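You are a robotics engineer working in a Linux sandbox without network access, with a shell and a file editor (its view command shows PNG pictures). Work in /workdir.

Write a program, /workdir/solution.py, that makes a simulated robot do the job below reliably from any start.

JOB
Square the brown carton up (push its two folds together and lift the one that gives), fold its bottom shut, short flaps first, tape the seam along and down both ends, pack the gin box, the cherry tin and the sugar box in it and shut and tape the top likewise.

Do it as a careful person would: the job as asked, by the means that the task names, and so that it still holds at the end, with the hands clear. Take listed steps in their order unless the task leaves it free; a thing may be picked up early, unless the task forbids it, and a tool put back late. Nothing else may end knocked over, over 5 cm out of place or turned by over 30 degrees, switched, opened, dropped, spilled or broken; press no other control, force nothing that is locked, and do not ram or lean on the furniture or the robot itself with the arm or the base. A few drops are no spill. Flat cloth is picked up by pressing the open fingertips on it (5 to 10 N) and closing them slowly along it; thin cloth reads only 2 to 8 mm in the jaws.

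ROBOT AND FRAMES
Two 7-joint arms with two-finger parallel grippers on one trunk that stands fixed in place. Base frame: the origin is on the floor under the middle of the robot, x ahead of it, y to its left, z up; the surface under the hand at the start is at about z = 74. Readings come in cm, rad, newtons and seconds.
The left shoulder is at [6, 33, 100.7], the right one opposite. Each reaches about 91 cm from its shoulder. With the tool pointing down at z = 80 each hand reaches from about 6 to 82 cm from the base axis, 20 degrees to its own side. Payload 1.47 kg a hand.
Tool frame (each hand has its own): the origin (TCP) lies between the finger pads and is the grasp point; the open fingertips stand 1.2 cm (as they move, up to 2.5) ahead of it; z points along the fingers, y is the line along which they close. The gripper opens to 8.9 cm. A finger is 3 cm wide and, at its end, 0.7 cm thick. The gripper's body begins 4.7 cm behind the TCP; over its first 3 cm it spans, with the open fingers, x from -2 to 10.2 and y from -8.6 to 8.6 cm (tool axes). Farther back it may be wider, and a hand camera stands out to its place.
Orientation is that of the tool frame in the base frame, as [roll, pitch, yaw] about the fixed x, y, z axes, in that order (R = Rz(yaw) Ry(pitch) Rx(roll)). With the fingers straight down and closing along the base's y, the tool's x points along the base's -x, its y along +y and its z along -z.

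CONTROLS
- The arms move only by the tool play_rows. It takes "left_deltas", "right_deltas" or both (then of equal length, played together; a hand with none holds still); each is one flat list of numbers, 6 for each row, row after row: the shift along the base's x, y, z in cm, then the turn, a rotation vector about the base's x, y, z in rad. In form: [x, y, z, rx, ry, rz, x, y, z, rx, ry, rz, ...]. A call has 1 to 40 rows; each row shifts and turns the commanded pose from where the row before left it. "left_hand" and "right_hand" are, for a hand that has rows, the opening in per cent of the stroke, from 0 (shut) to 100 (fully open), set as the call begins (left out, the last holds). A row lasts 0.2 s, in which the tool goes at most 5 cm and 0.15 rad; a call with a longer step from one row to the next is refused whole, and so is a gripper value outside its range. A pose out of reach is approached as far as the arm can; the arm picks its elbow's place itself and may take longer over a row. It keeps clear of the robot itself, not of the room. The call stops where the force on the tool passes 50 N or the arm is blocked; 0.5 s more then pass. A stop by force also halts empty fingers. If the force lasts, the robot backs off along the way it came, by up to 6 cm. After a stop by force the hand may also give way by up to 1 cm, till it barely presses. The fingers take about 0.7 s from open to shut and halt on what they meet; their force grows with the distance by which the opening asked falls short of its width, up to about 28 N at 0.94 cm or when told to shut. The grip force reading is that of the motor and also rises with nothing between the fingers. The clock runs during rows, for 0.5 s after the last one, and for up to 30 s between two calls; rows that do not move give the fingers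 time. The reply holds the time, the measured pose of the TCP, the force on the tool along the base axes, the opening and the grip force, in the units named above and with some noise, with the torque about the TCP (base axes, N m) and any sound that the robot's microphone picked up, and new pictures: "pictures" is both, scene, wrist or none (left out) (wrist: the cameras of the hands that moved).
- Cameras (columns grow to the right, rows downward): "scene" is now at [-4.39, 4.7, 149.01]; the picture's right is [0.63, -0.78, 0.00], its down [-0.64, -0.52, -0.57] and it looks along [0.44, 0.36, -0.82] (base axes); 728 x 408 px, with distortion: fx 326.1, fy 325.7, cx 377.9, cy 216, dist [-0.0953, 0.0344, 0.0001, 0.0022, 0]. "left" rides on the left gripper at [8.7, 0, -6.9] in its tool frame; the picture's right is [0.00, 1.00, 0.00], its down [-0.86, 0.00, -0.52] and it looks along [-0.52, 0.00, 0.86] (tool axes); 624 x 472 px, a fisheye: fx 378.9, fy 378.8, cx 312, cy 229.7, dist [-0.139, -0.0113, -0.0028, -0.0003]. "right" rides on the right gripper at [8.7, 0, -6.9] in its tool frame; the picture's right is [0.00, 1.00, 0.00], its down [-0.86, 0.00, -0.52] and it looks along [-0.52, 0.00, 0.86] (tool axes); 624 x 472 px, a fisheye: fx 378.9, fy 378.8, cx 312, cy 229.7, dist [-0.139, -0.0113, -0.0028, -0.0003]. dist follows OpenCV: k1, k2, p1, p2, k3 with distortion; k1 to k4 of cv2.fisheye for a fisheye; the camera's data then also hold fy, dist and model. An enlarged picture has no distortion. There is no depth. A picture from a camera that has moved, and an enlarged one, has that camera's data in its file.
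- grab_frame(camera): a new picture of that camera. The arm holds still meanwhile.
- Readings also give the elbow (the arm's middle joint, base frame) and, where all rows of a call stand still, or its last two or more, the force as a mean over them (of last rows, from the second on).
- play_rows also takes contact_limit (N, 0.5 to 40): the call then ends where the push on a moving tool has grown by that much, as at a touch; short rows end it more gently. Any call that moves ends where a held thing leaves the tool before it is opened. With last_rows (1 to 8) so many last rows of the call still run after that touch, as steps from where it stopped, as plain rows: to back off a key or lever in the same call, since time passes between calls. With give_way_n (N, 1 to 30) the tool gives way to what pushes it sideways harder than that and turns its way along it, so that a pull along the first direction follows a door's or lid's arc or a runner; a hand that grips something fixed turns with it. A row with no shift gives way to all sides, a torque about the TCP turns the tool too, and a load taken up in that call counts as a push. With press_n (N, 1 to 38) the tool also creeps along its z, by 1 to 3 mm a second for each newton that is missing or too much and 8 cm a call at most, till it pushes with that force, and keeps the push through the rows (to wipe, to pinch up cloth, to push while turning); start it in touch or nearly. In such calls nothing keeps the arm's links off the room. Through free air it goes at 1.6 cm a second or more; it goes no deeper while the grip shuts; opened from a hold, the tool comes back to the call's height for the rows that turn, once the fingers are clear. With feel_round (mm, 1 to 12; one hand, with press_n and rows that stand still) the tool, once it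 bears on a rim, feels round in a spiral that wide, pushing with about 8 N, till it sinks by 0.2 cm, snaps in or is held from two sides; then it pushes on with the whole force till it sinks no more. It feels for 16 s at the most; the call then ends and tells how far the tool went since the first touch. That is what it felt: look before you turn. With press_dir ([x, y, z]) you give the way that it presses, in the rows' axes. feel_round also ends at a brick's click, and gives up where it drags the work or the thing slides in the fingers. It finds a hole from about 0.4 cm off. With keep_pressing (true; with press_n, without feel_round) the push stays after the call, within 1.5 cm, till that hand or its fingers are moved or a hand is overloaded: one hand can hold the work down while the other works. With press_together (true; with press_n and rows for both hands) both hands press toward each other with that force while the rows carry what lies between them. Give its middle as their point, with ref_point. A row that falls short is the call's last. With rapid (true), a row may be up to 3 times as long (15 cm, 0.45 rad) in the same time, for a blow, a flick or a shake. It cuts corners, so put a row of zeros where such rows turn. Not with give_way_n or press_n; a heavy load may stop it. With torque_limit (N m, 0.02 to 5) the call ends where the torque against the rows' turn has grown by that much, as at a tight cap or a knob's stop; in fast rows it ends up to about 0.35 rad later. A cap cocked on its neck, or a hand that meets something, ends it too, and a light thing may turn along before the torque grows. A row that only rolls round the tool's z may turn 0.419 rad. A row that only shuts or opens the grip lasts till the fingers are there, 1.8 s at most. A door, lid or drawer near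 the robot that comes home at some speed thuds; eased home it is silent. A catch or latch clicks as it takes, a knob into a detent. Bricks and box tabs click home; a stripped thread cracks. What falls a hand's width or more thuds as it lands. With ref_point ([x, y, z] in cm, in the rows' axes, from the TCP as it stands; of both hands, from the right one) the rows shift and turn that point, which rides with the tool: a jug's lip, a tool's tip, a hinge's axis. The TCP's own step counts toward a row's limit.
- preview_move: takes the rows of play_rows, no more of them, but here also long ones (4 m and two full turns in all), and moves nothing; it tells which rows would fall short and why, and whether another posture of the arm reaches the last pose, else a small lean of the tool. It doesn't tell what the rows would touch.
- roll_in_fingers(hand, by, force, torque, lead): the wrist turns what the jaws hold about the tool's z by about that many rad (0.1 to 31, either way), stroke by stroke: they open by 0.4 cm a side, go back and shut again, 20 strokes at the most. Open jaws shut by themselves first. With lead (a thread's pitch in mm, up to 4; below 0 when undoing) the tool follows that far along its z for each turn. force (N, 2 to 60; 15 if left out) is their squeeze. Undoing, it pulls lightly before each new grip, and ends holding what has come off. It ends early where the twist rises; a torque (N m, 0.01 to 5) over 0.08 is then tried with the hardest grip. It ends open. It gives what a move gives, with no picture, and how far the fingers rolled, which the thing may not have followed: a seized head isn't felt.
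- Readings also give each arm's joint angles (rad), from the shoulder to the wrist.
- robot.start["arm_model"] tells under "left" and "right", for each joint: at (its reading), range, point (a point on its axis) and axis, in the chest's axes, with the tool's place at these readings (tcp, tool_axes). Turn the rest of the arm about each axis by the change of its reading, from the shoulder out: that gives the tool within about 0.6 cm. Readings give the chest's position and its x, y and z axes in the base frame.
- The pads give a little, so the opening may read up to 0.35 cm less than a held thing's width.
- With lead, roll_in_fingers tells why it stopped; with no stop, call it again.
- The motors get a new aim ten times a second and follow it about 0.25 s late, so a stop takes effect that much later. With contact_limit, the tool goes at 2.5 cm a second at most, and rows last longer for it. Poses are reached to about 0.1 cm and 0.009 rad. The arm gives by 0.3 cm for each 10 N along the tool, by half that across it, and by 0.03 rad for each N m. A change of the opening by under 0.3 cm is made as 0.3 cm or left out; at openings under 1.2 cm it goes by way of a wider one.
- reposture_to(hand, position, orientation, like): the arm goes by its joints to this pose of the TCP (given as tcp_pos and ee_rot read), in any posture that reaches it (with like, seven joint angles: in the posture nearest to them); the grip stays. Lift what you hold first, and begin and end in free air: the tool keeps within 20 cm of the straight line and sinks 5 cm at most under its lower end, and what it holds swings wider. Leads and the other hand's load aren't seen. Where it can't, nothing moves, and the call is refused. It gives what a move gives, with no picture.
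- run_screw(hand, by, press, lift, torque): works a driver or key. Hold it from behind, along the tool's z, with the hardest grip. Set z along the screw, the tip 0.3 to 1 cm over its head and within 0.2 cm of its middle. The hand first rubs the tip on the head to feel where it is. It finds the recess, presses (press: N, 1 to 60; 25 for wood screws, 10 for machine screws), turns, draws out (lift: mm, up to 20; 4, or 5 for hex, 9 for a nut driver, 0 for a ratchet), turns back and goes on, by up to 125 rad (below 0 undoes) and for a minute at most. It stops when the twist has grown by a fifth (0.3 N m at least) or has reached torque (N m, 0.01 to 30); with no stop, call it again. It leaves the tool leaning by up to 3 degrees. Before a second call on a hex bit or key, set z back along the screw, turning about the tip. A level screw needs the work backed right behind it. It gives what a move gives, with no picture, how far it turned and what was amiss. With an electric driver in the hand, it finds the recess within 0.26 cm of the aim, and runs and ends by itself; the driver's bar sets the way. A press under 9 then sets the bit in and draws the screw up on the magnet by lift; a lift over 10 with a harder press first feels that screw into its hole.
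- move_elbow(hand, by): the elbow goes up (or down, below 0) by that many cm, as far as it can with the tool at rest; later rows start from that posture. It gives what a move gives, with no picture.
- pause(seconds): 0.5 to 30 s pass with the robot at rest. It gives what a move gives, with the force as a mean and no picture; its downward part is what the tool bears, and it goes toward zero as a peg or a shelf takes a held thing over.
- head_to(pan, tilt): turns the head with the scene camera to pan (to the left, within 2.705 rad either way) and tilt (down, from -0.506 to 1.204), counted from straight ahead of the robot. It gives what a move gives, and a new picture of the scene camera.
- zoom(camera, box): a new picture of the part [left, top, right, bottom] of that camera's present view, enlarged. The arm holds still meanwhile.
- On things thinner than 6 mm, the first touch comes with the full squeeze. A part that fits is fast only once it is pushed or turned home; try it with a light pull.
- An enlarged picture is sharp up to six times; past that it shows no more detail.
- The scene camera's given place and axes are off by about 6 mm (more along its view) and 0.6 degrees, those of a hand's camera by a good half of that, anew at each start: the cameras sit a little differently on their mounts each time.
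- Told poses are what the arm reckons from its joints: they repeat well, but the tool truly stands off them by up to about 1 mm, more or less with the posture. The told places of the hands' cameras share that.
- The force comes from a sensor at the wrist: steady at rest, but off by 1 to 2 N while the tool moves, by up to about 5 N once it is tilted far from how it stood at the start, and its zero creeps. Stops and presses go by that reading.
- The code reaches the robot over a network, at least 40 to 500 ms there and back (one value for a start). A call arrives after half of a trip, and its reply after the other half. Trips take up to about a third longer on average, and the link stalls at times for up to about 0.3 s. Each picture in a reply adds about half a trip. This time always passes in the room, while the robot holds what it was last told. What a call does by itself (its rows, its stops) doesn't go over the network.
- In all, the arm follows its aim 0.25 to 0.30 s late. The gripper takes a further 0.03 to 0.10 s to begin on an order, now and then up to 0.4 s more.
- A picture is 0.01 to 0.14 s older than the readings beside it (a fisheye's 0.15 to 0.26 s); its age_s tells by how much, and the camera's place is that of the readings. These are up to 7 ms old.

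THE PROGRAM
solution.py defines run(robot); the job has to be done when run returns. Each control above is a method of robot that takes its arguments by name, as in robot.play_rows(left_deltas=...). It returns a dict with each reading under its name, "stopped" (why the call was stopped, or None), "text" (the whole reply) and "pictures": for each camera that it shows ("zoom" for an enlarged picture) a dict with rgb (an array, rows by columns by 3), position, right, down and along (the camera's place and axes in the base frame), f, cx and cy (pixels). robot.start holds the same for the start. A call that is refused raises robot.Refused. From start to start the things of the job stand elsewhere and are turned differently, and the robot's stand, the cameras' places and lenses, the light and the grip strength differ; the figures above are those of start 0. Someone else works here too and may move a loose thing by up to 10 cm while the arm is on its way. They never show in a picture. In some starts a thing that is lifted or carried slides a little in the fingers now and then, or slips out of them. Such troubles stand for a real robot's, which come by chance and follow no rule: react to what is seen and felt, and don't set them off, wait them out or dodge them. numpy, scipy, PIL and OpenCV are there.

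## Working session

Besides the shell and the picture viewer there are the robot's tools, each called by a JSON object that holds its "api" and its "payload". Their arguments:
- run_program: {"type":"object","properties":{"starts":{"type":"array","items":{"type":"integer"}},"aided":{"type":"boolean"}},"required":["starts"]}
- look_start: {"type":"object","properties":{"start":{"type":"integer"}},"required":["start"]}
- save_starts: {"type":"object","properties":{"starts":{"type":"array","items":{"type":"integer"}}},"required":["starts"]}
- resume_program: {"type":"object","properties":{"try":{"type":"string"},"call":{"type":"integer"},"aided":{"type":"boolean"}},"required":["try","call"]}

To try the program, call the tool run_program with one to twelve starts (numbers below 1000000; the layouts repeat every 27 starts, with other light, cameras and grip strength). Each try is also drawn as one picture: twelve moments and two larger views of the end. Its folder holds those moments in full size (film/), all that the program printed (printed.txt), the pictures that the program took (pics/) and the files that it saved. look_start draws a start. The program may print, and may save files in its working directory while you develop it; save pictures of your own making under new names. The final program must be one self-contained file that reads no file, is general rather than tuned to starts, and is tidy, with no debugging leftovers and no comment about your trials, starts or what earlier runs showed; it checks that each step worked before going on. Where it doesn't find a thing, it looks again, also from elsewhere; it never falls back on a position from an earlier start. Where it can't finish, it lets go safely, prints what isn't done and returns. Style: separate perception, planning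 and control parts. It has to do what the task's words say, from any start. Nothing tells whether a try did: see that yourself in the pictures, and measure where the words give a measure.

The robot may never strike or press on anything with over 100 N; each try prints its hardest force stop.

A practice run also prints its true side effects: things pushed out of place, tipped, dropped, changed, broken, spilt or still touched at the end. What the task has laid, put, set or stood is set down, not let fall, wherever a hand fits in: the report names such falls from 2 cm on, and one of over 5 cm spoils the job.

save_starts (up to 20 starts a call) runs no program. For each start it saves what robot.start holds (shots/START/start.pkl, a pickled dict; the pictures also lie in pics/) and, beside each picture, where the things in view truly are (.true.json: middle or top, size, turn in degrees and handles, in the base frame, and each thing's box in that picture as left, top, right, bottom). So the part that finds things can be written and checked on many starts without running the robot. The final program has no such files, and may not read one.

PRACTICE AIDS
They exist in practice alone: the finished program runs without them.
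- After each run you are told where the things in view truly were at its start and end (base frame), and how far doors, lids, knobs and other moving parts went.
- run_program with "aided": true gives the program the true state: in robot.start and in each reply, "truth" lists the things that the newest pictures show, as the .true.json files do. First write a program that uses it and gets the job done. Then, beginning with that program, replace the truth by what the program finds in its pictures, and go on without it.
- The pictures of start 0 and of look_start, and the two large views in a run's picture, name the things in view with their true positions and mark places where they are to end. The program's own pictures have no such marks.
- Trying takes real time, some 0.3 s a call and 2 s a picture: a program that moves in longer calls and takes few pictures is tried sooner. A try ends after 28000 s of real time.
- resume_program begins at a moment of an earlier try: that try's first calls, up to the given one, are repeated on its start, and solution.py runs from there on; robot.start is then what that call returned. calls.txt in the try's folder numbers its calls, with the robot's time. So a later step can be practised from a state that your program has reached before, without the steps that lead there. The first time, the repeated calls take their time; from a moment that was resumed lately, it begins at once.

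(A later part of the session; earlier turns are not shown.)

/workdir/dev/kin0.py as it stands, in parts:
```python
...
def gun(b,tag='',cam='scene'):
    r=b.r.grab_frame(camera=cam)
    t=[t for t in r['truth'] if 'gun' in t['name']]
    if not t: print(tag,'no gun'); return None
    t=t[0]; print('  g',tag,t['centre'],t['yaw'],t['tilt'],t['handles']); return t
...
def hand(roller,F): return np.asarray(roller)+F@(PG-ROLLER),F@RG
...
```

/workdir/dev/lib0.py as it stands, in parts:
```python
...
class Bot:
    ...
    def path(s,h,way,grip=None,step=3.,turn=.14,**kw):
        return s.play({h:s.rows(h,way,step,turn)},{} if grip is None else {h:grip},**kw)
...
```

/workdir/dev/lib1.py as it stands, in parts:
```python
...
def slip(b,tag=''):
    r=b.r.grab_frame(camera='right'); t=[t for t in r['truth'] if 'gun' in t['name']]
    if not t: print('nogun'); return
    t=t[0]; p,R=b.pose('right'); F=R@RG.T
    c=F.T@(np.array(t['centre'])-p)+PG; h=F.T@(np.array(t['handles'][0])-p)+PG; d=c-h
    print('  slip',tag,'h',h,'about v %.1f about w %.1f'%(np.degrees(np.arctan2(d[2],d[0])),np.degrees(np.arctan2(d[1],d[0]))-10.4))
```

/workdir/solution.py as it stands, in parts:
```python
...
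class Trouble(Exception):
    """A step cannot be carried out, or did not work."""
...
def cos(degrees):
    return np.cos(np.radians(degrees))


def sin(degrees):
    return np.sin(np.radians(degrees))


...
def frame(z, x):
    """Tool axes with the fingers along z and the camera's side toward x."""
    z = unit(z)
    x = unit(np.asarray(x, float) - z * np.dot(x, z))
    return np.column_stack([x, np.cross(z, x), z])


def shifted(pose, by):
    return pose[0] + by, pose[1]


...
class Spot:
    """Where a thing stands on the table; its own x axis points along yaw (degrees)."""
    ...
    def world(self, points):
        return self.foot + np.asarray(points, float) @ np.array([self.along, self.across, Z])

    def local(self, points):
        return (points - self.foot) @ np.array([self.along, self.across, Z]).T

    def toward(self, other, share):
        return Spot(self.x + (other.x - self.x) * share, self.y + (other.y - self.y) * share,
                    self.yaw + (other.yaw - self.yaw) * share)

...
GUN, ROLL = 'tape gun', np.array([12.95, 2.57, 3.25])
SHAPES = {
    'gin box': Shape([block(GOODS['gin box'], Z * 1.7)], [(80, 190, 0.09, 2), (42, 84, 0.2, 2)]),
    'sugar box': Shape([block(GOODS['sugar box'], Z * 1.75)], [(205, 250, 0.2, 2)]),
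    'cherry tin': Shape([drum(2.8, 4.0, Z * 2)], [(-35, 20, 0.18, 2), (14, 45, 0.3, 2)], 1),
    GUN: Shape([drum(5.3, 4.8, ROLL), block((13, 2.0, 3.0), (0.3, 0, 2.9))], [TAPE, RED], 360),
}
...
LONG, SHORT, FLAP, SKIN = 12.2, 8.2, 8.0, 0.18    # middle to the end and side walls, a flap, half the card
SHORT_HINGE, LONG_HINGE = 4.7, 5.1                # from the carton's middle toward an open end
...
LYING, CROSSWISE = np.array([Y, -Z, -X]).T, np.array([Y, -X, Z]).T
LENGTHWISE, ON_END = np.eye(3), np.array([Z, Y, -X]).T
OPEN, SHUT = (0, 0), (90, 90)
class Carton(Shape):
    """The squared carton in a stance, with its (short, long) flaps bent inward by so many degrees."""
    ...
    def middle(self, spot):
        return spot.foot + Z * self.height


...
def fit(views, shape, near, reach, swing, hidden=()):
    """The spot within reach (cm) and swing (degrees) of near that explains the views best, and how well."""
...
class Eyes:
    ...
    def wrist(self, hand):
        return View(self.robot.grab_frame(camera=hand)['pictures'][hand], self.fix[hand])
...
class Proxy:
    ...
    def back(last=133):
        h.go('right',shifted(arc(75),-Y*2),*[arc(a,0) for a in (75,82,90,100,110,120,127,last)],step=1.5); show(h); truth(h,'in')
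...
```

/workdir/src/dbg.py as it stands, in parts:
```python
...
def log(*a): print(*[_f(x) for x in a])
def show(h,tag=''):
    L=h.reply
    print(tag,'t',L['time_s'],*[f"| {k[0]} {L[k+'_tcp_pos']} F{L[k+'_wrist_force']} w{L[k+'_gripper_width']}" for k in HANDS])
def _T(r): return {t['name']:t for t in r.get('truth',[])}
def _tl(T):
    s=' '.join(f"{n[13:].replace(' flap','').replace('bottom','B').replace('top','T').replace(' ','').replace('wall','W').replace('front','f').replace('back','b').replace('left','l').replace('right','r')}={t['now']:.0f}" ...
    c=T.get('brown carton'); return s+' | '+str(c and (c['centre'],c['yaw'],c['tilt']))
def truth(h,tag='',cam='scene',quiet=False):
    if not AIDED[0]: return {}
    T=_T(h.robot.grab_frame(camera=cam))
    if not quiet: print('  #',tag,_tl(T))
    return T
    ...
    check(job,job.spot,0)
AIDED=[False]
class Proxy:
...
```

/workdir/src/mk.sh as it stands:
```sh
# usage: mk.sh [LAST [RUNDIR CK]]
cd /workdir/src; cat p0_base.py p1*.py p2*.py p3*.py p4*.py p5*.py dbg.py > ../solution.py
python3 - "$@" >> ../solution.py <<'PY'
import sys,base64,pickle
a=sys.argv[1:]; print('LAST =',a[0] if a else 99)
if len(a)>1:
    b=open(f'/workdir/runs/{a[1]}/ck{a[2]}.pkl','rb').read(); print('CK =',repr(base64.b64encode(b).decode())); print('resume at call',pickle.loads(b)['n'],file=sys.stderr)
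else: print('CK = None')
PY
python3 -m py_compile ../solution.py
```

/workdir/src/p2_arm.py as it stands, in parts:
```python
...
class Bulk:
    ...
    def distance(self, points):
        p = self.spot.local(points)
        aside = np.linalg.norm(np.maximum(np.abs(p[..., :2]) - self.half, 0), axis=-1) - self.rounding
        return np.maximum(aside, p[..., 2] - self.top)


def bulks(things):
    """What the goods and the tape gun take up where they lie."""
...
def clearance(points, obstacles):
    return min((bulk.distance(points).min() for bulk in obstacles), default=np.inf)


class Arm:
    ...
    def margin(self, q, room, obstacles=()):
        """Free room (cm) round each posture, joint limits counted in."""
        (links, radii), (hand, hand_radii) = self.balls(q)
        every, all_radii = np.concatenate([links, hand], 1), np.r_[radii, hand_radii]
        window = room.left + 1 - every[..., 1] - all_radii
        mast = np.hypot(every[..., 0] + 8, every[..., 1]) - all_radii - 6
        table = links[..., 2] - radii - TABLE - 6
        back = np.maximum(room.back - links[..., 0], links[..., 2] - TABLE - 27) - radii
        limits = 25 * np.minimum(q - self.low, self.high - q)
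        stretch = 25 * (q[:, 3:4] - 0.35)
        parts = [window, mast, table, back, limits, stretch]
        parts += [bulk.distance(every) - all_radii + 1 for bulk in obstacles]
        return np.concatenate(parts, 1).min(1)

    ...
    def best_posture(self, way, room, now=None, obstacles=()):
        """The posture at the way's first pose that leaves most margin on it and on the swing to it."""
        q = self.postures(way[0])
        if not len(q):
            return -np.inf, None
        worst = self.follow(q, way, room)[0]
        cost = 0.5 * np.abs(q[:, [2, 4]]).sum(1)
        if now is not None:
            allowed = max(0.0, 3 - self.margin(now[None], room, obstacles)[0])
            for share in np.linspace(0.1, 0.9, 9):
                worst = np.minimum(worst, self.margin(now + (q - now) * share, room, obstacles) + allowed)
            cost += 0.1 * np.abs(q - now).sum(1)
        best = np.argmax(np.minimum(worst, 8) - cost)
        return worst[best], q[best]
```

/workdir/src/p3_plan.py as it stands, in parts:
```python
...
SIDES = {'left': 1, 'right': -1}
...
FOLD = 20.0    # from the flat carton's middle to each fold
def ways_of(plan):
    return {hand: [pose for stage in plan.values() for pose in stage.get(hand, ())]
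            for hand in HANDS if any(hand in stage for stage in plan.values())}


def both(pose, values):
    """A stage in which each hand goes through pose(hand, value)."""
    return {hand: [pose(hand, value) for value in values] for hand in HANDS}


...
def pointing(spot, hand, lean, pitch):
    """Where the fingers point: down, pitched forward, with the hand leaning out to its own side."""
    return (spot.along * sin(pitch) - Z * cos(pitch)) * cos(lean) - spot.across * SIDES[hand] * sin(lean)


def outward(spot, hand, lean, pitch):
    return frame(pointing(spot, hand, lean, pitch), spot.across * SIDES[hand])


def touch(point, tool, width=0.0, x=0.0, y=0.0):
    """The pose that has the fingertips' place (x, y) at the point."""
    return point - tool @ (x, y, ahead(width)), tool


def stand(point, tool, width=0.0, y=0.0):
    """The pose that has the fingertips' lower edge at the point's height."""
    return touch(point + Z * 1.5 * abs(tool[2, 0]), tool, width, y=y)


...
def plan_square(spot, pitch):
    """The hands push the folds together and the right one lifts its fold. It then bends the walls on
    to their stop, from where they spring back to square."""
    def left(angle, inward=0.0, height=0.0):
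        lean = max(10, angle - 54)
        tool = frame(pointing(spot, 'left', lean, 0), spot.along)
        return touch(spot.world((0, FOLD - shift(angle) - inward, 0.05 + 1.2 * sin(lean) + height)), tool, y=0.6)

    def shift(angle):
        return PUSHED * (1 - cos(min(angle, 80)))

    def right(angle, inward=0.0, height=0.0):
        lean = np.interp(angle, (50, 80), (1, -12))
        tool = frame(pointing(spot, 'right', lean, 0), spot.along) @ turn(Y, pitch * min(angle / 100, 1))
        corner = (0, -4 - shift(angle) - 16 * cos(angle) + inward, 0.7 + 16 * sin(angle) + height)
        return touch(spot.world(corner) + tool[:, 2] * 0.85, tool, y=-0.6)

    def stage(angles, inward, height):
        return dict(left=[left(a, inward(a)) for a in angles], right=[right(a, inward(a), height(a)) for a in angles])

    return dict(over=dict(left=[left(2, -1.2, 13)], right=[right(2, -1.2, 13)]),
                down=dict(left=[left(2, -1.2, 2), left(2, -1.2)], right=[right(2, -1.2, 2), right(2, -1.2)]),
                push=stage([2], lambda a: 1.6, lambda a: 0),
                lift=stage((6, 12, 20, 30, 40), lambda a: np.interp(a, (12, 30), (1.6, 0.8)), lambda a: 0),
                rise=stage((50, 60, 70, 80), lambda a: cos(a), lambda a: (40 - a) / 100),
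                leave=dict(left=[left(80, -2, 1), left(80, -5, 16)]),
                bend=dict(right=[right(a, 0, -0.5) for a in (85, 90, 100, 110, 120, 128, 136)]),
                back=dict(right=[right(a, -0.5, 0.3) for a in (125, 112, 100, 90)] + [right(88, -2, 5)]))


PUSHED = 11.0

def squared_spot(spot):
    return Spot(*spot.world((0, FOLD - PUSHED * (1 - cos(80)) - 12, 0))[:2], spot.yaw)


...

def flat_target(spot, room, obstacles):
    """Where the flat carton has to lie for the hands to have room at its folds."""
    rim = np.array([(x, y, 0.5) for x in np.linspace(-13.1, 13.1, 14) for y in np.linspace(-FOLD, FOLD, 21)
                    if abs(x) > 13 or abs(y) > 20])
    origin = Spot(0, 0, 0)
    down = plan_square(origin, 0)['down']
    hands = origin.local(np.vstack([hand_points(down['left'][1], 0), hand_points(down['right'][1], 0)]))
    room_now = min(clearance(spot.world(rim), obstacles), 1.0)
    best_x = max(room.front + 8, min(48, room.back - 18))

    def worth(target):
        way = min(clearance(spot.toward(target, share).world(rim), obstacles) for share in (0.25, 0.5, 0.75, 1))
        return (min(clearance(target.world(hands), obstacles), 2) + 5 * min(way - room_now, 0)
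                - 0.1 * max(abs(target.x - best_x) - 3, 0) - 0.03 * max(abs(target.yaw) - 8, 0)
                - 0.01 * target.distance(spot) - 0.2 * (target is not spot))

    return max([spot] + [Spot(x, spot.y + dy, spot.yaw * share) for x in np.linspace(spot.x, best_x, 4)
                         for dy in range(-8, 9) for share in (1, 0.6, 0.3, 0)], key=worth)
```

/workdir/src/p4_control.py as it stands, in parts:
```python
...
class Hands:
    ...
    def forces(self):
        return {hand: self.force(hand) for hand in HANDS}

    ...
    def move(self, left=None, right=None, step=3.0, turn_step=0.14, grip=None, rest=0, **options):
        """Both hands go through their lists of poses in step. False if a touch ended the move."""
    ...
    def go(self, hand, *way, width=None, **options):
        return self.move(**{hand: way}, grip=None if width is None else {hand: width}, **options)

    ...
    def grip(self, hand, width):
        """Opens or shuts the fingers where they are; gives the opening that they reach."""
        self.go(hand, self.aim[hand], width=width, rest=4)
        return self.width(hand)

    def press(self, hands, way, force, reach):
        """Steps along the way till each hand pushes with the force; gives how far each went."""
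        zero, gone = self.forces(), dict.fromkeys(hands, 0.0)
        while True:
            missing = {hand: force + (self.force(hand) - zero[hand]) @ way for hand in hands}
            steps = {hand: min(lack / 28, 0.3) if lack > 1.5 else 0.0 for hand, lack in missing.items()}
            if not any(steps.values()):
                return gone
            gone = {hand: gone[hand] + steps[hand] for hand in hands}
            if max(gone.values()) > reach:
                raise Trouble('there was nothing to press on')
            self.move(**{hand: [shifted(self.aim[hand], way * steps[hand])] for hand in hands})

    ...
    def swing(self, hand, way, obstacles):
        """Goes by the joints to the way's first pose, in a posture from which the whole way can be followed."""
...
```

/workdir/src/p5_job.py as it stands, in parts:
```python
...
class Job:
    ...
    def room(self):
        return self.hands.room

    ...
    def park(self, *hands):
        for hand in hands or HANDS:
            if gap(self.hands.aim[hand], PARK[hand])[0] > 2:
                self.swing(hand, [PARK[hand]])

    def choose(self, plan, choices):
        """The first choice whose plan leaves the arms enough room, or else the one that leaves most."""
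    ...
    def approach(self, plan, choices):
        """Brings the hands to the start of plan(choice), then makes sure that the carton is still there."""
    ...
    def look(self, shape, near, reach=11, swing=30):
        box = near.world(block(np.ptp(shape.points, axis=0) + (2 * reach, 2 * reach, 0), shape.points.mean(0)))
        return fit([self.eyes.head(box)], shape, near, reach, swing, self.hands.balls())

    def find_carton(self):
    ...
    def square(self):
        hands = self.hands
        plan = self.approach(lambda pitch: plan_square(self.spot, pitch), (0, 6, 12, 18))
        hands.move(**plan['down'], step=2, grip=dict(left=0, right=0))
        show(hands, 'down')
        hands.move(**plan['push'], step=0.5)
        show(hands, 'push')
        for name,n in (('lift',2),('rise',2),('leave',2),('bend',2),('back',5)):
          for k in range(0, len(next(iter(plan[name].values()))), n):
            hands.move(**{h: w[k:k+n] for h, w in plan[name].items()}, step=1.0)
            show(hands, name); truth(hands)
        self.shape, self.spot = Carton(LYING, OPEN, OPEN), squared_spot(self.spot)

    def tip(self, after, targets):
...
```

View /workdir/pics/a.png

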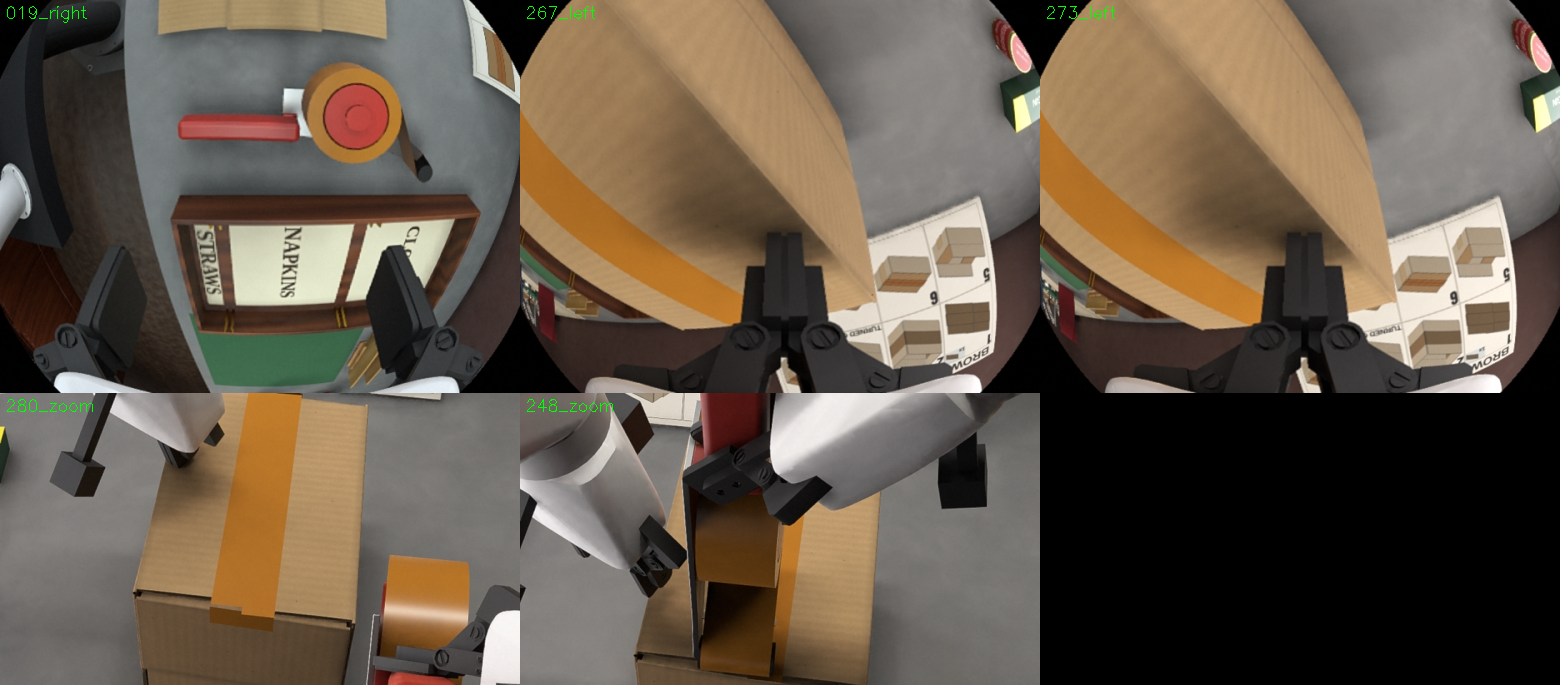

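```bash
cd /workdir/src && python3 - <<'EOF'
s=open('p2_arm.py').read()
s=s.replace("parts += [bulk.distance(every) - all_radii + 1 for bulk in obstacles]","parts += [2 * (bulk.distance(every) - all_radii + 1) for bulk in obstacles]")
s=s.replace("cost = 0.5 * np.abs(q[:, [2, 4]]).sum(1)","cost = np.abs(q[:, [2, 4]]) @ (1.0, 0.4)")
s=s.replace("np.minimum(worst, 8) - cost","np.minimum(worst, 6) - cost")
open('p2_arm.py','w').write(s)

s=open('p3_plan.py').read()
s=s.replace("back=dict(right=[right(a, -0.5, 0.3) for a in (125, 112, 100, 90)] + [right(88, -2, 5)]))",
            "back=dict(right=[right(a, -1, 1.2) for a in (125, 112, 100, 90)] + [right(80, -4, 7)]))")
s=s.replace("""def squared_spot(spot):
    return Spot(*spot.world((0, FOLD - PUSHED * (1 - cos(80)) - 12, 0))[:2], spot.yaw)""","""def squared_spot(spot):
    return Spot(*spot.world((0, FOLD + 1 - PUSHED * (1 - cos(80)) - 12, 0))[:2], spot.yaw)""")
s=s.replace("def flat_target(",'''def on_flap(shape, spot, hand, angle, radius, lift):
    """A point of the flap on the hand's side, with the flap bent inward by the angle; lift is out of its outer face."""
    out = spot.across * SIDES[hand]
    hinge = shape.middle(spot) + out * shape.half[1] + Z * (SHORT_HINGE if shape.half[1] == LONG else LONG_HINGE)
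    return hinge + (Z * cos(angle) - out * sin(angle)) * radius + (Z * sin(angle) + out * cos(angle)) * lift


def flap_stages(pose, angles, back):
    """The hands bend their flaps through the angles, let them spring back along their arc and leave."""
    return dict(over=both(lambda hand, a: shifted(pose(hand, a), Z * 5), angles[:1]), down=both(pose, angles[:1]),
                bend=both(pose, angles[1:]), back=both(pose, back),
                up=both(lambda hand, a: shifted(pose(hand, a), Z * 6), back[-1:]))


def plan_short_flaps(shape, spot, pitch):
    def pose(hand, angle):
        point = on_flap(shape, spot, hand, angle, 6, 0.2) - spot.along * pitch / 10
        return touch(point, outward(spot, hand, 8.5, pitch), x=-1.1)
    return flap_stages(pose, (-25, 0, 20, 40, 60, 75, 90, 105, 120, 130), (115, 100, 85, 65))


def plan_long_flaps(shape, spot, pitch, angles, back):
    def pose(hand, angle):
        tool = outward(spot, hand, 28, pitch)
        if angle < 62:
            return touch(on_flap(shape, spot, hand, angle, 7, SKIN), tool, x=-1.45)
        return touch(on_flap(shape, spot, hand, angle, 4.1, SKIN), tool, x=1.45)
    return flap_stages(pose, angles, back)


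def plan_spread(shape, spot, pitch):
    """The hands bend the long flaps outward, to make room for a hand in the carton."""
    def pose(hand, angle):
        return touch(on_flap(shape, spot, hand, angle, 6.3, -SKIN), outward(spot, hand, 20, pitch), x=1.45)
    return flap_stages(pose, (16, 0, -20, -40, -60, -75), (-55, -35, -20))


def plan_turn(after, spot, target, pitch):
    """The right hand pinches the near flap and turns the carton a quarter round, to the target."""
    start = Spot(spot.x, spot.y, spot.yaw - 90)

    def pose(share, lift):
        at = start.toward(target, share)
        return touch(on_flap(after, at, 'right', 0, FLAP - 2.4, 0) + Z * lift, frame(pointing(at, 'right', 0, pitch), at.along))
    return dict(over=dict(right=[pose(0, 6)]), down=dict(right=[pose(0, 0)]),
                turn=dict(right=[pose(share, 0.5) for share in np.linspace(0, 1, 9)] + [pose(1, 0)]),
                up=dict(right=[pose(1, 6)]))


def plan_hold(shape, spot, pitch):
    """The left hand holds both long flaps down at the near end; later, the carton beside the seam."""
    top = shape.height + LONG_HINGE + SKIN

    def seam(height, width):
        return stand(spot.world((-9.7, 0, top + height)), frame(pointing(spot, 'left', 0, pitch), spot.along), width)

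    def side(height):
        return stand(spot.world((-1, 6.2, top + height)), frame(pointing(spot, 'left', 27, pitch / 2), spot.along), y=-0.6)
    return dict(over=dict(left=[seam(9, 6)]), down=dict(left=[seam(5.5, 6), seam(2, 6)]), shut=dict(left=[seam(0, 4)]),
                aside=dict(left=[seam(3, 4), side(3), side(0.6)]), up=dict(left=[side(8)]))


GRASP, GRASP_AXES = np.array([4.4, 0, -0.2]), frame((1, 0, -1), (1, 0, 1))    # the hand, from the gun's handle
ROLLER, ROLLER_RADIUS = np.array([23.6, -3.3, 0.3]), 1.25


def gun_axes(spot, lean):
    """The gun nose down over the seam, with its handle leaning toward the robot."""
    nose = spot.along * sin(lean) - Z * cos(lean)
    return np.column_stack([nose, np.cross(nose, spot.across), -spot.across])


def gun_give(axes):
    """How far the roller gives way (cm) for each newton on it."""
    return axes @ np.diag([0.03, 0.22, 0.22]) @ axes.T


def gun_pose(roller, axes):
    return roller + axes @ (GRASP - ROLLER), axes @ GRASP_AXES


def seam_track(shape, spot):
    """The roller's way up the far wall, along the seam and down the near wall: point, normal, lean and force."""
    end, top = LONG + SKIN, shape.height + LONG_HINGE + SKIN

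    def mark(along, depth, slope, lean, force):
        return spot.world((along, 0, top - depth)), spot.along * cos(slope) + Z * sin(slope), lean, force
    return dict(start=[mark(end, 5.5, 0, 7, 3.2), mark(end, 3, 0, 7, 3.2), mark(end, 0.4, 0, 7, 3.2),
                       mark(end - 0.15, 0.15, 30, 8, 3.5), mark(end - 0.15, 0.1, 60, 10, 4.5),
                       mark(end - 0.4, 0, 90, 12, 7), mark(9.5, 0, 90, 12, 8), mark(6.5, 0, 90, 12, 8)],
                finish=[mark(3, 0, 90, 20, 6), mark(-2, 0, 90, 32, 5), mark(-7, 0, 90, 44, 4.2),
                        mark(0.6 - end, 0, 90, 50, 4), mark(0.15 - end, 0.1, 120, 50, 3.5),
                        mark(0.15 - end, 0.15, 150, 50, 3.5), mark(-end, 0.6, 180, 50, 3.5),
                        mark(-end, 2.5, 180, 50, 3.5), mark(-end, 5, 180, 50, 3.5), mark(-end, 7, 180, 50, 3.5)],
                cut=[mark(-end, 7, 180, lean, 3.5) for lean in (45, 42, 39, 36, 33, 30)])


def plan_gun(gun, shape, spot, room):
    """The right hand takes the tape gun up, carries it along the seam and brings it back."""
    def lying(height):
        return gun.world(GRASP + Z * (2.9 + height)), np.column_stack([gun.along, gun.across, Z]) @ GRASP_AXES

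    def roller(mark, off=0.0, by=np.zeros(3)):
        point, normal, lean, _ = mark
        return gun_pose(point + normal * (ROLLER_RADIUS + off) + by, gun_axes(spot, lean))

    track = seam_track(shape, spot)
    first, last = track['start'][0], track['cut'][2]
    aside = spot.across * -15
    drawn = shifted(lying(22), X * min(0, room.back - 24 - lying(0)[0][0]))
    return dict(over=dict(right=[lying(10)]), down=dict(right=[lying(1.5)]),
                ready=dict(right=[lying(3), lying(10), drawn, roller(first, -4, aside + Z * 11)]),
                enter=dict(right=[roller(first, 2, Z * 10), roller(first, 1.5, Z * 5), roller(first, 1.0)]),
                tape=dict(right=[roller(mark) for mark in track['start'][2::3] + track['finish'][::3] + [last]]),
                leave=dict(right=[roller(last, 2.5), roller(last, 2.5, Z * 12), roller(last, -10, aside + Z * 12)]),
                home=dict(right=[drawn, lying(10), lying(2.5)]))


def tape_targets(room, obstacles):
    """Places for taping, the likeliest first: far from the robot the seam has to point at the right shoulder's side."""
    x = max(room.front + 11.5, min(50, room.back - 23))
    y, yaw = np.interp(x, (42, 54, 62), (10, 4, -4)), (51 - x) * 1.2
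    targets = [Spot(x, y + dy, yaw + swing) for dy in (0, -3, 3, -6, 6, 9) for swing in (0, -8, 8)]
    return [t for t in targets if clearance(t.world(footprint(LONG, SHORT)), obstacles) > 3] or targets


def footprint(along, across):
    return np.array([(x, y, 0.5) for x in np.linspace(-along, along, 14) for y in np.linspace(-across, across, 21)])


def flat_target(''')
s=s.replace("""    rim = np.array([(x, y, 0.5) for x in np.linspace(-13.1, 13.1, 14) for y in np.linspace(-FOLD, FOLD, 21)
                    if abs(x) > 13 or abs(y) > 20])
""","""    rim = footprint(13.1, FOLD)
""")
open('p3_plan.py','w').write(s)

s=open('p5_job.py').read()
a=s.index("        show(hands, 'down')\n        hands.move(**plan['push']"); b=s.index("        self.shape, self.spot = Carton(LYING")
s=s[:a]+'''        hands.move(**plan['push'], step=0.5)
        show(hands, 'push')
        for stage in ('lift', 'rise', 'leave', 'bend'):
            hands.move(**plan[stage], step=2.0 if stage == 'leave' else 1.0)
            show(hands, stage)
        hands.robot.pause(seconds=6)
        hands.move(**plan['back'], step=2)
'''+s[b:]
a=s.index("STEPS =")
s=s[:a].rstrip()+'''

    def bend_flaps(self, plan_for, dwell, flaps):
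        hands = self.hands
        plan = self.approach(plan_for, (0, 5, 10))
        hands.move(**plan['down'], grip=dict(left=0, right=0))
        hands.move(**plan['bend'], step=0.9)
        show(hands, 'bent'); truth(hands)
        if dwell:
            hands.robot.pause(seconds=dwell)
        hands.move(**plan['back'], step=1.5)
        hands.move(**plan['up'])
        self.shape = Carton(self.shape.stance, flaps, self.shape.other_flaps)

    def fold_short_flaps(self):
        self.bend_flaps(lambda pitch: plan_short_flaps(self.shape, self.spot, pitch), 2, (90, 0))

    def fold_long_flaps(self):
        self.bend_flaps(lambda pitch: plan_long_flaps(self.shape, self.spot, pitch, (-18, 0, 15, 30, 45, 61.9, 75, 90, 98),
                                                      (80, 61.9, 45, 30)), 0, (90, 49))

    def spread_long_flaps(self):
        self.bend_flaps(lambda pitch: plan_spread(self.shape, self.spot, pitch), 0, (0, -42))

    def raise_long_flaps(self):
        self.bend_flaps(lambda pitch: plan_long_flaps(self.shape, self.spot, pitch, (-62, -45, -30, -15, 0, 15, 28), (10, -15)), 0, OPEN)

    def turn(self, stance, target):
        hands = self.hands
        after = Carton(stance, self.shape.flaps, self.shape.other_flaps)
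        plan = self.approach(lambda pitch: plan_turn(after, self.spot, target, pitch), (0, 12, 24))
        hands.move(**plan['down'], grip=dict(right=4))
        log('pinch', hands.grip('right', 0))
        hands.move(**plan['turn'], step=1.5, turn_step=0.1)
        show(hands, 'turned')
        hands.grip('right', 3)
        hands.move(**plan['up'])
        self.shape, self.spot = after, target

    def turn_for_taping(self):
        shut = Carton(LENGTHWISE, SHUT, self.shape.other_flaps)
        target = self.choose(lambda spot: {**plan_gun(self.things[GUN], shut, spot, self.room), 'hold': ways_of(plan_hold(shut, spot, 18))},
                             tape_targets(self.room, bulks(self.things)))
        self.turn(LENGTHWISE, target)

    # ---- taping

    def sight(self, hand, name):
        """Looks at a thing from the hand that hovers over it. True if it still lies where it was thought to."""
        expected = self.things[name]
        spot, quality = fit([self.eyes.wrist(hand)], SHAPES[name], expected, 3, 12)
        log('sight', name, expected, spot, quality)
        if quality < 0.75:
            self.park(hand)
            spot, quality = self.look(SHAPES[name], expected, 15, 90)
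            if quality < 0.55:
                raise Trouble(f'the {name} is not to be seen')
            self.things[name] = spot
            return False
        self.things[name] = spot
        return spot.distance(expected) < 1.5

    def gun_plan(self):
        return plan_gun(self.things[GUN], self.shape, self.spot, self.room)

    def take_gun(self):
        hands = self.hands
        for _ in range(4):
            self.swing('right', ways_of(self.gun_plan())['right'])
            hands.grip('right', 5.5)
            if self.sight('right', GUN):
                break
        plan = self.gun_plan()
        hands.move(**plan['down'], step=2)
        log('palm', hands.press(['right'], -Z, 4, 2.5), hands.grip('right', 0))
        hands.move(**plan['ready'], step=2.5, turn_step=0.1)
        show(hands, 'ready'); slip(hands)

    def roll(self, mark, zero):
        """Takes the roller to the mark and has it press there, learning how far off it is in the hand."""
        point, normal, lean, force = mark
        axes = gun_axes(self.spot, lean)
        give = gun_give(axes) @ normal
        for _ in range(8):
            self.hands.go('right', gun_pose(point + normal * ROLLER_RADIUS + self.roller_error - give * force, axes),
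                          step=0.8, turn_step=0.06)
            lack = force - (self.hands.force('right') - zero) @ normal
            log('  roll', self.spot.local(point), lean, force, 'F', self.hands.force('right') - zero, 'err', self.roller_error, self.hands.heard); self.hands.heard = ''
            self.roller_error = self.roller_error - normal * 0.8 * lack * (give @ normal)
            if abs(lack) < 0.35 * force:
                return
        raise Trouble('the roller does not bear on the carton')

    def tape(self):
        hands = self.hands
        for _ in range(1):
            pitch = self.choose(lambda pitch: plan_hold(self.shape, self.spot, pitch), (18, 26, 10))
            self.swing('left', ways_of(plan_hold(self.shape, self.spot, pitch))['left'])
            self.find_carton()
        hold, plan, track = plan_hold(self.shape, self.spot, pitch), self.gun_plan(), seam_track(self.shape, self.spot)
        hands.grip('left', 6)
        zero = hands.forces()
        hands.move(**hold['down'], step=0.8)
        hands.move(**hold['shut'], step=0.5, grip=dict(left=4))
        show(hands, 'shut')
        hands.press(['left'], -Z, 12, 1.0, zero)
        show(hands, 'held'); truth(hands)
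        hands.move(**plan['enter'], step=2)
        zero, self.roller_error = hands.force('right'), np.zeros(3)
        for mark in track['start']:
            self.roll(mark, zero)
        hands.move(**hold['aside'], step=1.5, grip=dict(left=0))
        hands.press(['left'], -Z, 10, 1.5)
        show(hands, 'aside'); truth(hands); slip(hands)
        for mark in track['finish']:
            self.roll(mark, zero)
        slip(hands)
        for mark in track['cut']:
            self.roll(mark, zero)
            if 'snap' in hands.reply['text']:
                break
        hands.move(**plan['leave'], step=2)
        hands.move(**hold['up'])
        self.shape = Carton(LENGTHWISE, SHUT, self.shape.other_flaps)

    def return_gun(self):
        hands = self.hands
        plan = self.gun_plan()
        hands.move(**plan['home'], step=2.5, turn_step=0.1)
        slip(hands)
        log('down', hands.press(['right'], -Z, 4, 4))
        hands.grip('right', 5.5)
        hands.move(**plan['over'])
        self.sight('right', GUN)


STEPS = ['survey', 'slide_flat', 'square', 'stand_up', 'fold_short_flaps', 'turn_for_taping', 'fold_long_flaps', 'take_gun', 'tape', 'return_gun', 'find_carton']
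'''
open('p5_job.py','w').write(s)
s=open('p4_control.py').read()
s=s.replace("def press(self, hands, way, force, reach):","def press(self, hands, way, force, reach, zero=None):").replace("zero, gone = self.forces(), dict","zero, gone = zero or self.forces(), dict")
open('p4_control.py','w').write(s)
s=open('dbg.py').read()
s=s.replace("AIDED=[False]","""def slip(h):
    if not AIDED[0]: return
    t=_T(h.robot.grab_frame(camera='right')).get('red tape gun')
    if not t: print('  slip: no gun'); return
    p,R=h.pose('right'); F=R@GRASP_AXES.T
    c=F.T@(np.array(t['centre'])-p)+GRASP; g=F.T@(np.array(t['handles'][0])-p)+GRASP; d=c-g
    print('  slip h',g,'about v %.1f about w %.1f'%(np.degrees(np.arctan2(d[2],d[0])),np.degrees(np.arctan2(d[1],d[0]))-10.4))
AIDED=[False]""")
s=s.replace("""for n,t in sorted(T.items()) if 'now' in t)""","""for n,t in sorted(T.items()) if 'now' in t and abs(t['now'])>1.5)""")
open('dbg.py','w').write(s)
EOF
sh mk.sh 6 035_start20 1; python3 -c "
import sys; sys.path.insert(0,'/workdir')
from solution import *
print(gun_axes(Spot(50,0,0),30), np.linalg.det(gun_axes(Spot(50,0,0),30)))
for st,f,o in ((LYING,OPEN,OPEN),(CROSSWISE,OPEN,OPEN),(LENGTHWISE,SHUT,OPEN),(ON_END,OPEN,SHUT),(LENGTHWISE,OPEN,SHUT)):
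    c=Carton(st,f,o); print(c.height,c.half,np.linalg.det(st))"
```

```text
[[ 0.5   0.87 -0.  ]
 [ 0.   -0.   -1.  ]
 [-0.87  0.5  -0.  ]] 1.0
8.379999999999999 [ 5.1 12.2  8.2] 1.0
13.1 [ 8.2 12.2  5.1] 1.0
13.1 [12.2  8.2  5.1] 1.0
12.379999999999999 [ 5.1  8.2 12.2] 1.0
5.28 [12.2  8.2  5.1] 1.0resume at call 35
```

{"api": "resume_program", "payload": {"try": "runs/035_start20", "call": 35, "aided": true}}

```text
start 20: the program ran to its end; ended at 169 s after 45 calls; force stops 0; side effects: none; picture: runs/040_start20/film.png
truly, at the start (base frame, cm): brown carton middle [56.8, 16.0, 74.2], turned -90.0 degrees; gin box middle [68.8, 40.5, 75.7], turned -85.0 degrees; brown carton inside top [52.3, 16.0, 82.3], turned -90.0 degrees; cherry tin middle [59.5, 36.7, 76.0], turned -126.0 degrees; sugar box middle [41.7, 36.4, 75.7], turned 83.0 degrees; brown carton back wall middle [56.8, 0.0, 75.1], turned to 178.0 degrees (shut 90.0, open 0.0); brown carton back bottom flap middle [47.7, 0.0, 75.1], turned to 0.0 degrees (shut 90.0, open 0.0); brown carton back top flap middle [65.9, 0.0, 75.1], turned to 0.0 degrees (shut 90.0, open 0.0); red tape gun middle [61.7, -21.8, 76.9], turned -2.0 degrees; brown carton front bottom flap middle [47.7, 16.0, 74.2], turned to 0.0 degrees (shut 90.0, open 0.0); brown carton left wall middle [56.8, 20.0, 74.8], turned to 2.0 degrees (shut 90.0, open 0.0); brown carton left bottom flap middle [48.1, 20.0, 74.8], turned to 0.0 degrees (shut 90.0, open 0.0); brown carton front top flap middle [65.9, 16.0, 74.2], turned to 0.0 degrees (shut 90.0, open 0.0); brown carton left top flap middle [65.5, 20.0, 74.8], turned to 0.0 degrees (shut 90.0, open 0.0)
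truly, at the end (base frame, cm): brown carton middle [50.2, -2.1, 87.1], turned 1.0 degrees; gin box middle [68.8, 40.5, 75.7], turned -85.0 degrees; brown carton inside top [50.1, 6.1, 91.6], turned 1.0 degrees; cherry tin middle [59.5, 36.7, 76.0], turned -126.0 degrees; sugar box middle [41.7, 36.4, 75.7], turned 83.0 degrees; brown carton front bottom flap middle [50.2, 0.8, 95.0], turned to 46.0 degrees (shut 90.0, open 0.0); brown carton back bottom flap middle [50.6, 11.3, 95.0], turned to 46.0 degrees (shut 90.0, open 0.0); brown carton right bottom flap middle [58.5, 6.4, 91.9], turned to 88.6 degrees (shut 90.0, open 0.0); brown carton left bottom flap middle [42.3, 5.8, 91.9], turned to 88.6 degrees (shut 90.0, open 0.0); brown carton back wall middle [50.5, 14.3, 87.1], turned to 92.1 degrees (shut 90.0, open 0.0); brown carton right wall middle [62.6, 6.3, 87.1], turned to 87.9 degrees (shut 90.0, open 0.0); brown carton left wall middle [38.2, 5.9, 87.1], turned to 87.9 degrees (shut 90.0, open 0.0); brown carton front top flap middle [50.2, -2.1, 78.0], turned to 0.1 degrees (shut 90.0, open 0.0); brown carton back top flap middle [50.5, 14.2, 78.0], turned to 0.7 degrees (shut 90.0, open 0.0); brown carton right top flap middle [62.6, 6.3, 78.4], turned to -0.0 degrees (shut 90.0, open 0.0); brown carton left top flap middle [38.2, 5.9, 78.4], turned to 0.0 degrees (shut 90.0, open 0.0)
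truly, parts that move: brown carton back wall turns from 90 (shut) to 0 (open) degrees: 178 at the start, 45 to 178 on the way, 92.1 at the end; brown carton back bottom flap turns from 90 (shut) to 0 (open) degrees: 0 at the start, 0 to 90.3 on the way, 46 at the end; brown carton back top flap turns from 90 (shut) to 0 (open) degrees: 0 at the start, 0 to 0.8 on the way, 0.7 at the end; brown carton front bottom flap turns from 90 (shut) to 0 (open) degrees: 0 at the start, -0.3 to 90.3 on the way, 46 at the end; brown carton left wall turns from 90 (shut) to 0 (open) degrees: 2 at the start, 2 to 135 on the way, 87.9 at the end; brown carton left bottom flap turns from 90 (shut) to 0 (open) degrees: 0 at the start, 0 to 150.7 on the way, 88.6 at the end; brown carton front top flap turns from 90 (shut) to 0 (open) degrees: 0 at the start, 0 to 0.3 on the way, 0.1 at the end; brown carton left top flap turns from 90 (shut) to 0 (open) degrees: 0 at the start, 0 to 0 on the way, 0 at the end
4, -8.26, 92.16] F[0.5, -5.4, 5.0] w0.0
leave t 79.0 | l [50.61, 25.48, 92.57] F[-0.1, -0.7, -0.2] w0.0 | r [51.75, -8.01, 92.14] F[0.2, -1.9, 4.0] w0.0
bend t 83.6 | l [50.62, 25.38, 92.55] F[0.1, -0.9, 0.3] w0.0 | r [51.38, 6.12, 87.72] F[-2.0, -4.8, 11.7] w0.0
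== done 2 square call 46 sim 93.9 real 60
== 3 stand_up
choose [ 1.76 -1.66  5.92]
swing left 4.1 [ 0.16 -0.37 -0.01  2.67  1.84  0.29 -0.16]
swing right 5.92 [ 1.87 -0.38 -1.23  2.7   0.63 -0.51  1.09]
carton (51.1 7.9 1.5) -> (50.7 7.6 1.0) 0.98 err 0.01 0.12 z82.4 yaw -0.2 bW=89 lW=91 rW=91 
down t 102.4 | l [49.34, 23.79, 83.34] F[-0.9, -0.2, -0.6] w5.04 | r [49.84, -8.54, 83.26] F[0.7, -1.0, -0.3] w4.97
clamp t 104.2 | l [49.33, 22.2, 83.33] F[-0.7, 8.8, 0.2] w5.04 | r [49.91, -7.04, 83.3] F[-0.4, -10.7, 2.5] w5.04
turn t 108.9 | l [47.57, 20.08, 89.8] F[-0.4, 8.9, 0.2] w5.04 | r [47.63, -9.2, 89.77] F[0.0, -9.4, -0.2] w4.99
lower t 110.4 | l [47.6, 20.11, 88.28] F[-0.1, 9.4, 0.1] w5.04 | r [47.61, -9.17, 88.38] F[-0.5, -9.9, 2.5] w5.04
== done 3 stand_up call 55 sim 113.2 real 32
== 4 fold_short_flaps
choose [8.9]
swing left 5.51 [ 0.09 -0.23  0.09  2.07  0.17  1.28  1.7 ]
swing right 6.51 [ 0.47 -0.11 -0.03  1.96  0.14  1.23  1.97]
carton (46.5 5.5 0.0) -> (46.6 5.5 -0.1) 0.97 err 0.12 0.15 z87.1 yaw -0.1 bW=90 lW=90 rW=90 
bent t 124.8 | l [46.7, 14.3, 90.66] F[0.1, -2.6, 3.5] w0.0 | r [46.54, -3.1, 90.56] F[-0.7, 2.2, 3.6] w0.0
  #  bW=91 lB=150 lW=89 rB=151 rW=89 | ([38.4, 5.7, 87.1], -90.0, 90)
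== done 4 fold_short_flaps call 64 sim 131.6 real 33
== 5 turn_for_taping
choose [4.96]
choose [15.32]
swing left 6.99 [ 0.06 -0.94  0.    2.18  0.    1.9  -0.21]
swing right 6.72 [-1.05 -0.37  1.68  1.65  0.37  1.45  2.17]
carton (46.6 5.5 -0.1) -> (46.9 5.5 -1.9) 0.97 err 0.26 -0.04 z87.1 yaw -1.9 bW=91 lB=87 lW=89 rB=88 rW=89 
pinch 0.36
turned t 148.3 | l [23.0, 32.01, 116.05] F[-0.5, 0.4, 0.0] w0.0 | r [50.2, -2.2, 100.26] F[0.0, -0.3, -0.4] w0.36
== done 5 turn_for_taping call 72 sim 151.7 real 34
== 6 fold_long_flaps
choose [8.69]
swing left 7.41 [ 0.06 -0.14  0.02  2.02  0.52  1.25  1.51]
swing right 11.09 [ 0.41 -0.03 -0.06  1.92  0.51  1.13  1.7 ]
carton (50.0 6.0 1.2) -> (50.4 6.1 1.2) 0.92 err 0.04 0.13 z87.1 yaw 0.1 bW=92 lB=87 lW=88 rB=88 rW=88 
bent t 164.6 | l [50.41, 10.1, 95.19] F[-1.5, 2.1, 7.3] w0.0 | r [50.67, 2.15, 95.18] F[-0.4, -3.9, 8.4] w0.0
  #  bB=90 bW=92 fB=90 lB=90 lW=88 rB=90 rW=88 | ([50.4, -2.1, 87.1], 1.0, 90)
== done 6 fold_long_flaps call 80 sim 168.5 real 29
```

```bash
cd /workdir; cat > dev/p.sh <<'EOF'
# p.sh [FROMSTEP]: printed of the newest run
f=$(ls -dt /workdir/runs/*/ | head -1)printed.txt; awk -v k="== ${1:-0} " 'index($0,k)==1{f=1} f||k=="== 0 "' $f | cut -c1-${2:-175}
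EOF
sh dev/p.sh
```

```text
== 2 square
choose [7.41]
swing left 7.41 [-0.04  0.02  0.03  2.24  0.22  0.89 -0.14]
swing right 12.59 [ 0.41  0.14 -0.02  2.08  0.02  0.92  0.37]
carton (51.0 7.9 0.7) -> (51.1 8.0 1.5) 0.98 err 0.24 0.05 yaw 1.5 bW=178 lW=2 
push t 70.2 | l [50.64, 29.0, 76.66] F[-2.4, 25.6, 2.4] w0.0 | r [52.02, -12.99, 76.92] F[-0.1, -26.0, 5.0] w0.0
lift t 73.7 | l [50.78, 26.67, 76.69] F[-1.2, 17.2, 2.1] w0.0 | r [52.08, -11.54, 87.04] F[0.6, -13.2, 7.8] w0.0
rise t 76.2 | l [50.88, 20.69, 76.44] F[-1.5, 7.2, -1.1] w0.0 | r [51.84, -8.26, 92.16] F[0.5, -5.4, 5.0] w0.0
leave t 79.0 | l [50.61, 25.48, 92.57] F[-0.1, -0.7, -0.2] w0.0 | r [51.75, -8.01, 92.14] F[0.2, -1.9, 4.0] w0.0
bend t 83.6 | l [50.62, 25.38, 92.55] F[0.1, -0.9, 0.3] w0.0 | r [51.38, 6.12, 87.72] F[-2.0, -4.8, 11.7] w0.0
== done 2 square call 46 sim 93.9 real 60
== 3 stand_up
choose [ 1.76 -1.66  5.92]
swing left 4.1 [ 0.16 -0.37 -0.01  2.67  1.84  0.29 -0.16]
swing right 5.92 [ 1.87 -0.38 -1.23  2.7   0.63 -0.51  1.09]
carton (51.1 7.9 1.5) -> (50.7 7.6 1.0) 0.98 err 0.01 0.12 z82.4 yaw -0.2 bW=89 lW=91 rW=91 
down t 102.4 | l [49.34, 23.79, 83.34] F[-0.9, -0.2, -0.6] w5.04 | r [49.84, -8.54, 83.26] F[0.7, -1.0, -0.3] w4.97
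clamp t 104.2 | l [49.33, 22.2, 83.33] F[-0.7, 8.8, 0.2] w5.04 | r [49.91, -7.04, 83.3] F[-0.4, -10.7, 2.5] w5.04
turn t 108.9 | l [47.57, 20.08, 89.8] F[-0.4, 8.9, 0.2] w5.04 | r [47.63, -9.2, 89.77] F[0.0, -9.4, -0.2] w4.99
lower t 110.4 | l [47.6, 20.11, 88.28] F[-0.1, 9.4, 0.1] w5.04 | r [47.61, -9.17, 88.38] F[-0.5, -9.9, 2.5] w5.04
== done 3 stand_up call 55 sim 113.2 real 32
== 4 fold_short_flaps
choose [8.9]
swing left 5.51 [ 0.09 -0.23  0.09  2.07  0.17  1.28  1.7 ]
swing right 6.51 [ 0.47 -0.11 -0.03  1.96  0.14  1.23  1.97]
carton (46.5 5.5 0.0) -> (46.6 5.5 -0.1) 0.97 err 0.12 0.15 z87.1 yaw -0.1 bW=90 lW=90 rW=90 
bent t 124.8 | l [46.7, 14.3, 90.66] F[0.1, -2.6, 3.5] w0.0 | r [46.54, -3.1, 90.56] F[-0.7, 2.2, 3.6] w0.0
  #  bW=91 lB=150 lW=89 rB=151 rW=89 | ([38.4, 5.7, 87.1], -90.0, 90)
== done 4 fold_short_flaps call 64 sim 131.6 real 33
== 5 turn_for_taping
choose [4.96]
choose [15.32]
swing left 6.99 [ 0.06 -0.94  0.    2.18  0.    1.9  -0.21]
swing right 6.72 [-1.05 -0.37  1.68  1.65  0.37  1.45  2.17]
carton (46.6 5.5 -0.1) -> (46.9 5.5 -1.9) 0.97 err 0.26 -0.04 z87.1 yaw -1.9 bW=91 lB=87 lW=89 rB=88 rW=89 
pinch 0.36
turned t 148.3 | l [23.0, 32.01, 116.05] F[-0.5, 0.4, 0.0] w0.0 | r [50.2, -2.2, 100.26] F[0.0, -0.3, -0.4] w0.36
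== done 5 turn_for_taping call 72 sim 151.7 real 34
== 6 fold_long_flaps
choose [8.69]
swing left 7.41 [ 0.06 -0.14  0.02  2.02  0.52  1.25  1.51]
swing right 11.09 [ 0.41 -0.03 -0.06  1.92  0.51  1.13  1.7 ]
carton (50.0 6.0 1.2) -> (50.4 6.1 1.2) 0.92 err 0.04 0.13 z87.1 yaw 0.1 bW=92 lB=87 lW=88 rB=88 rW=88 
bent t 164.6 | l [50.41, 10.1, 95.19] F[-1.5, 2.1, 7.3] w0.0 | r [50.67, 2.15, 95.18] F[-0.4, -3.9, 8.4] w0.0
  #  bB=90 bW=92 fB=90 lB=90 lW=88 rB=90 rW=88 | ([50.4, -2.1, 87.1], 1.0, 90)
== done 6 fold_long_flaps call 80 sim 168.5 real 29
```

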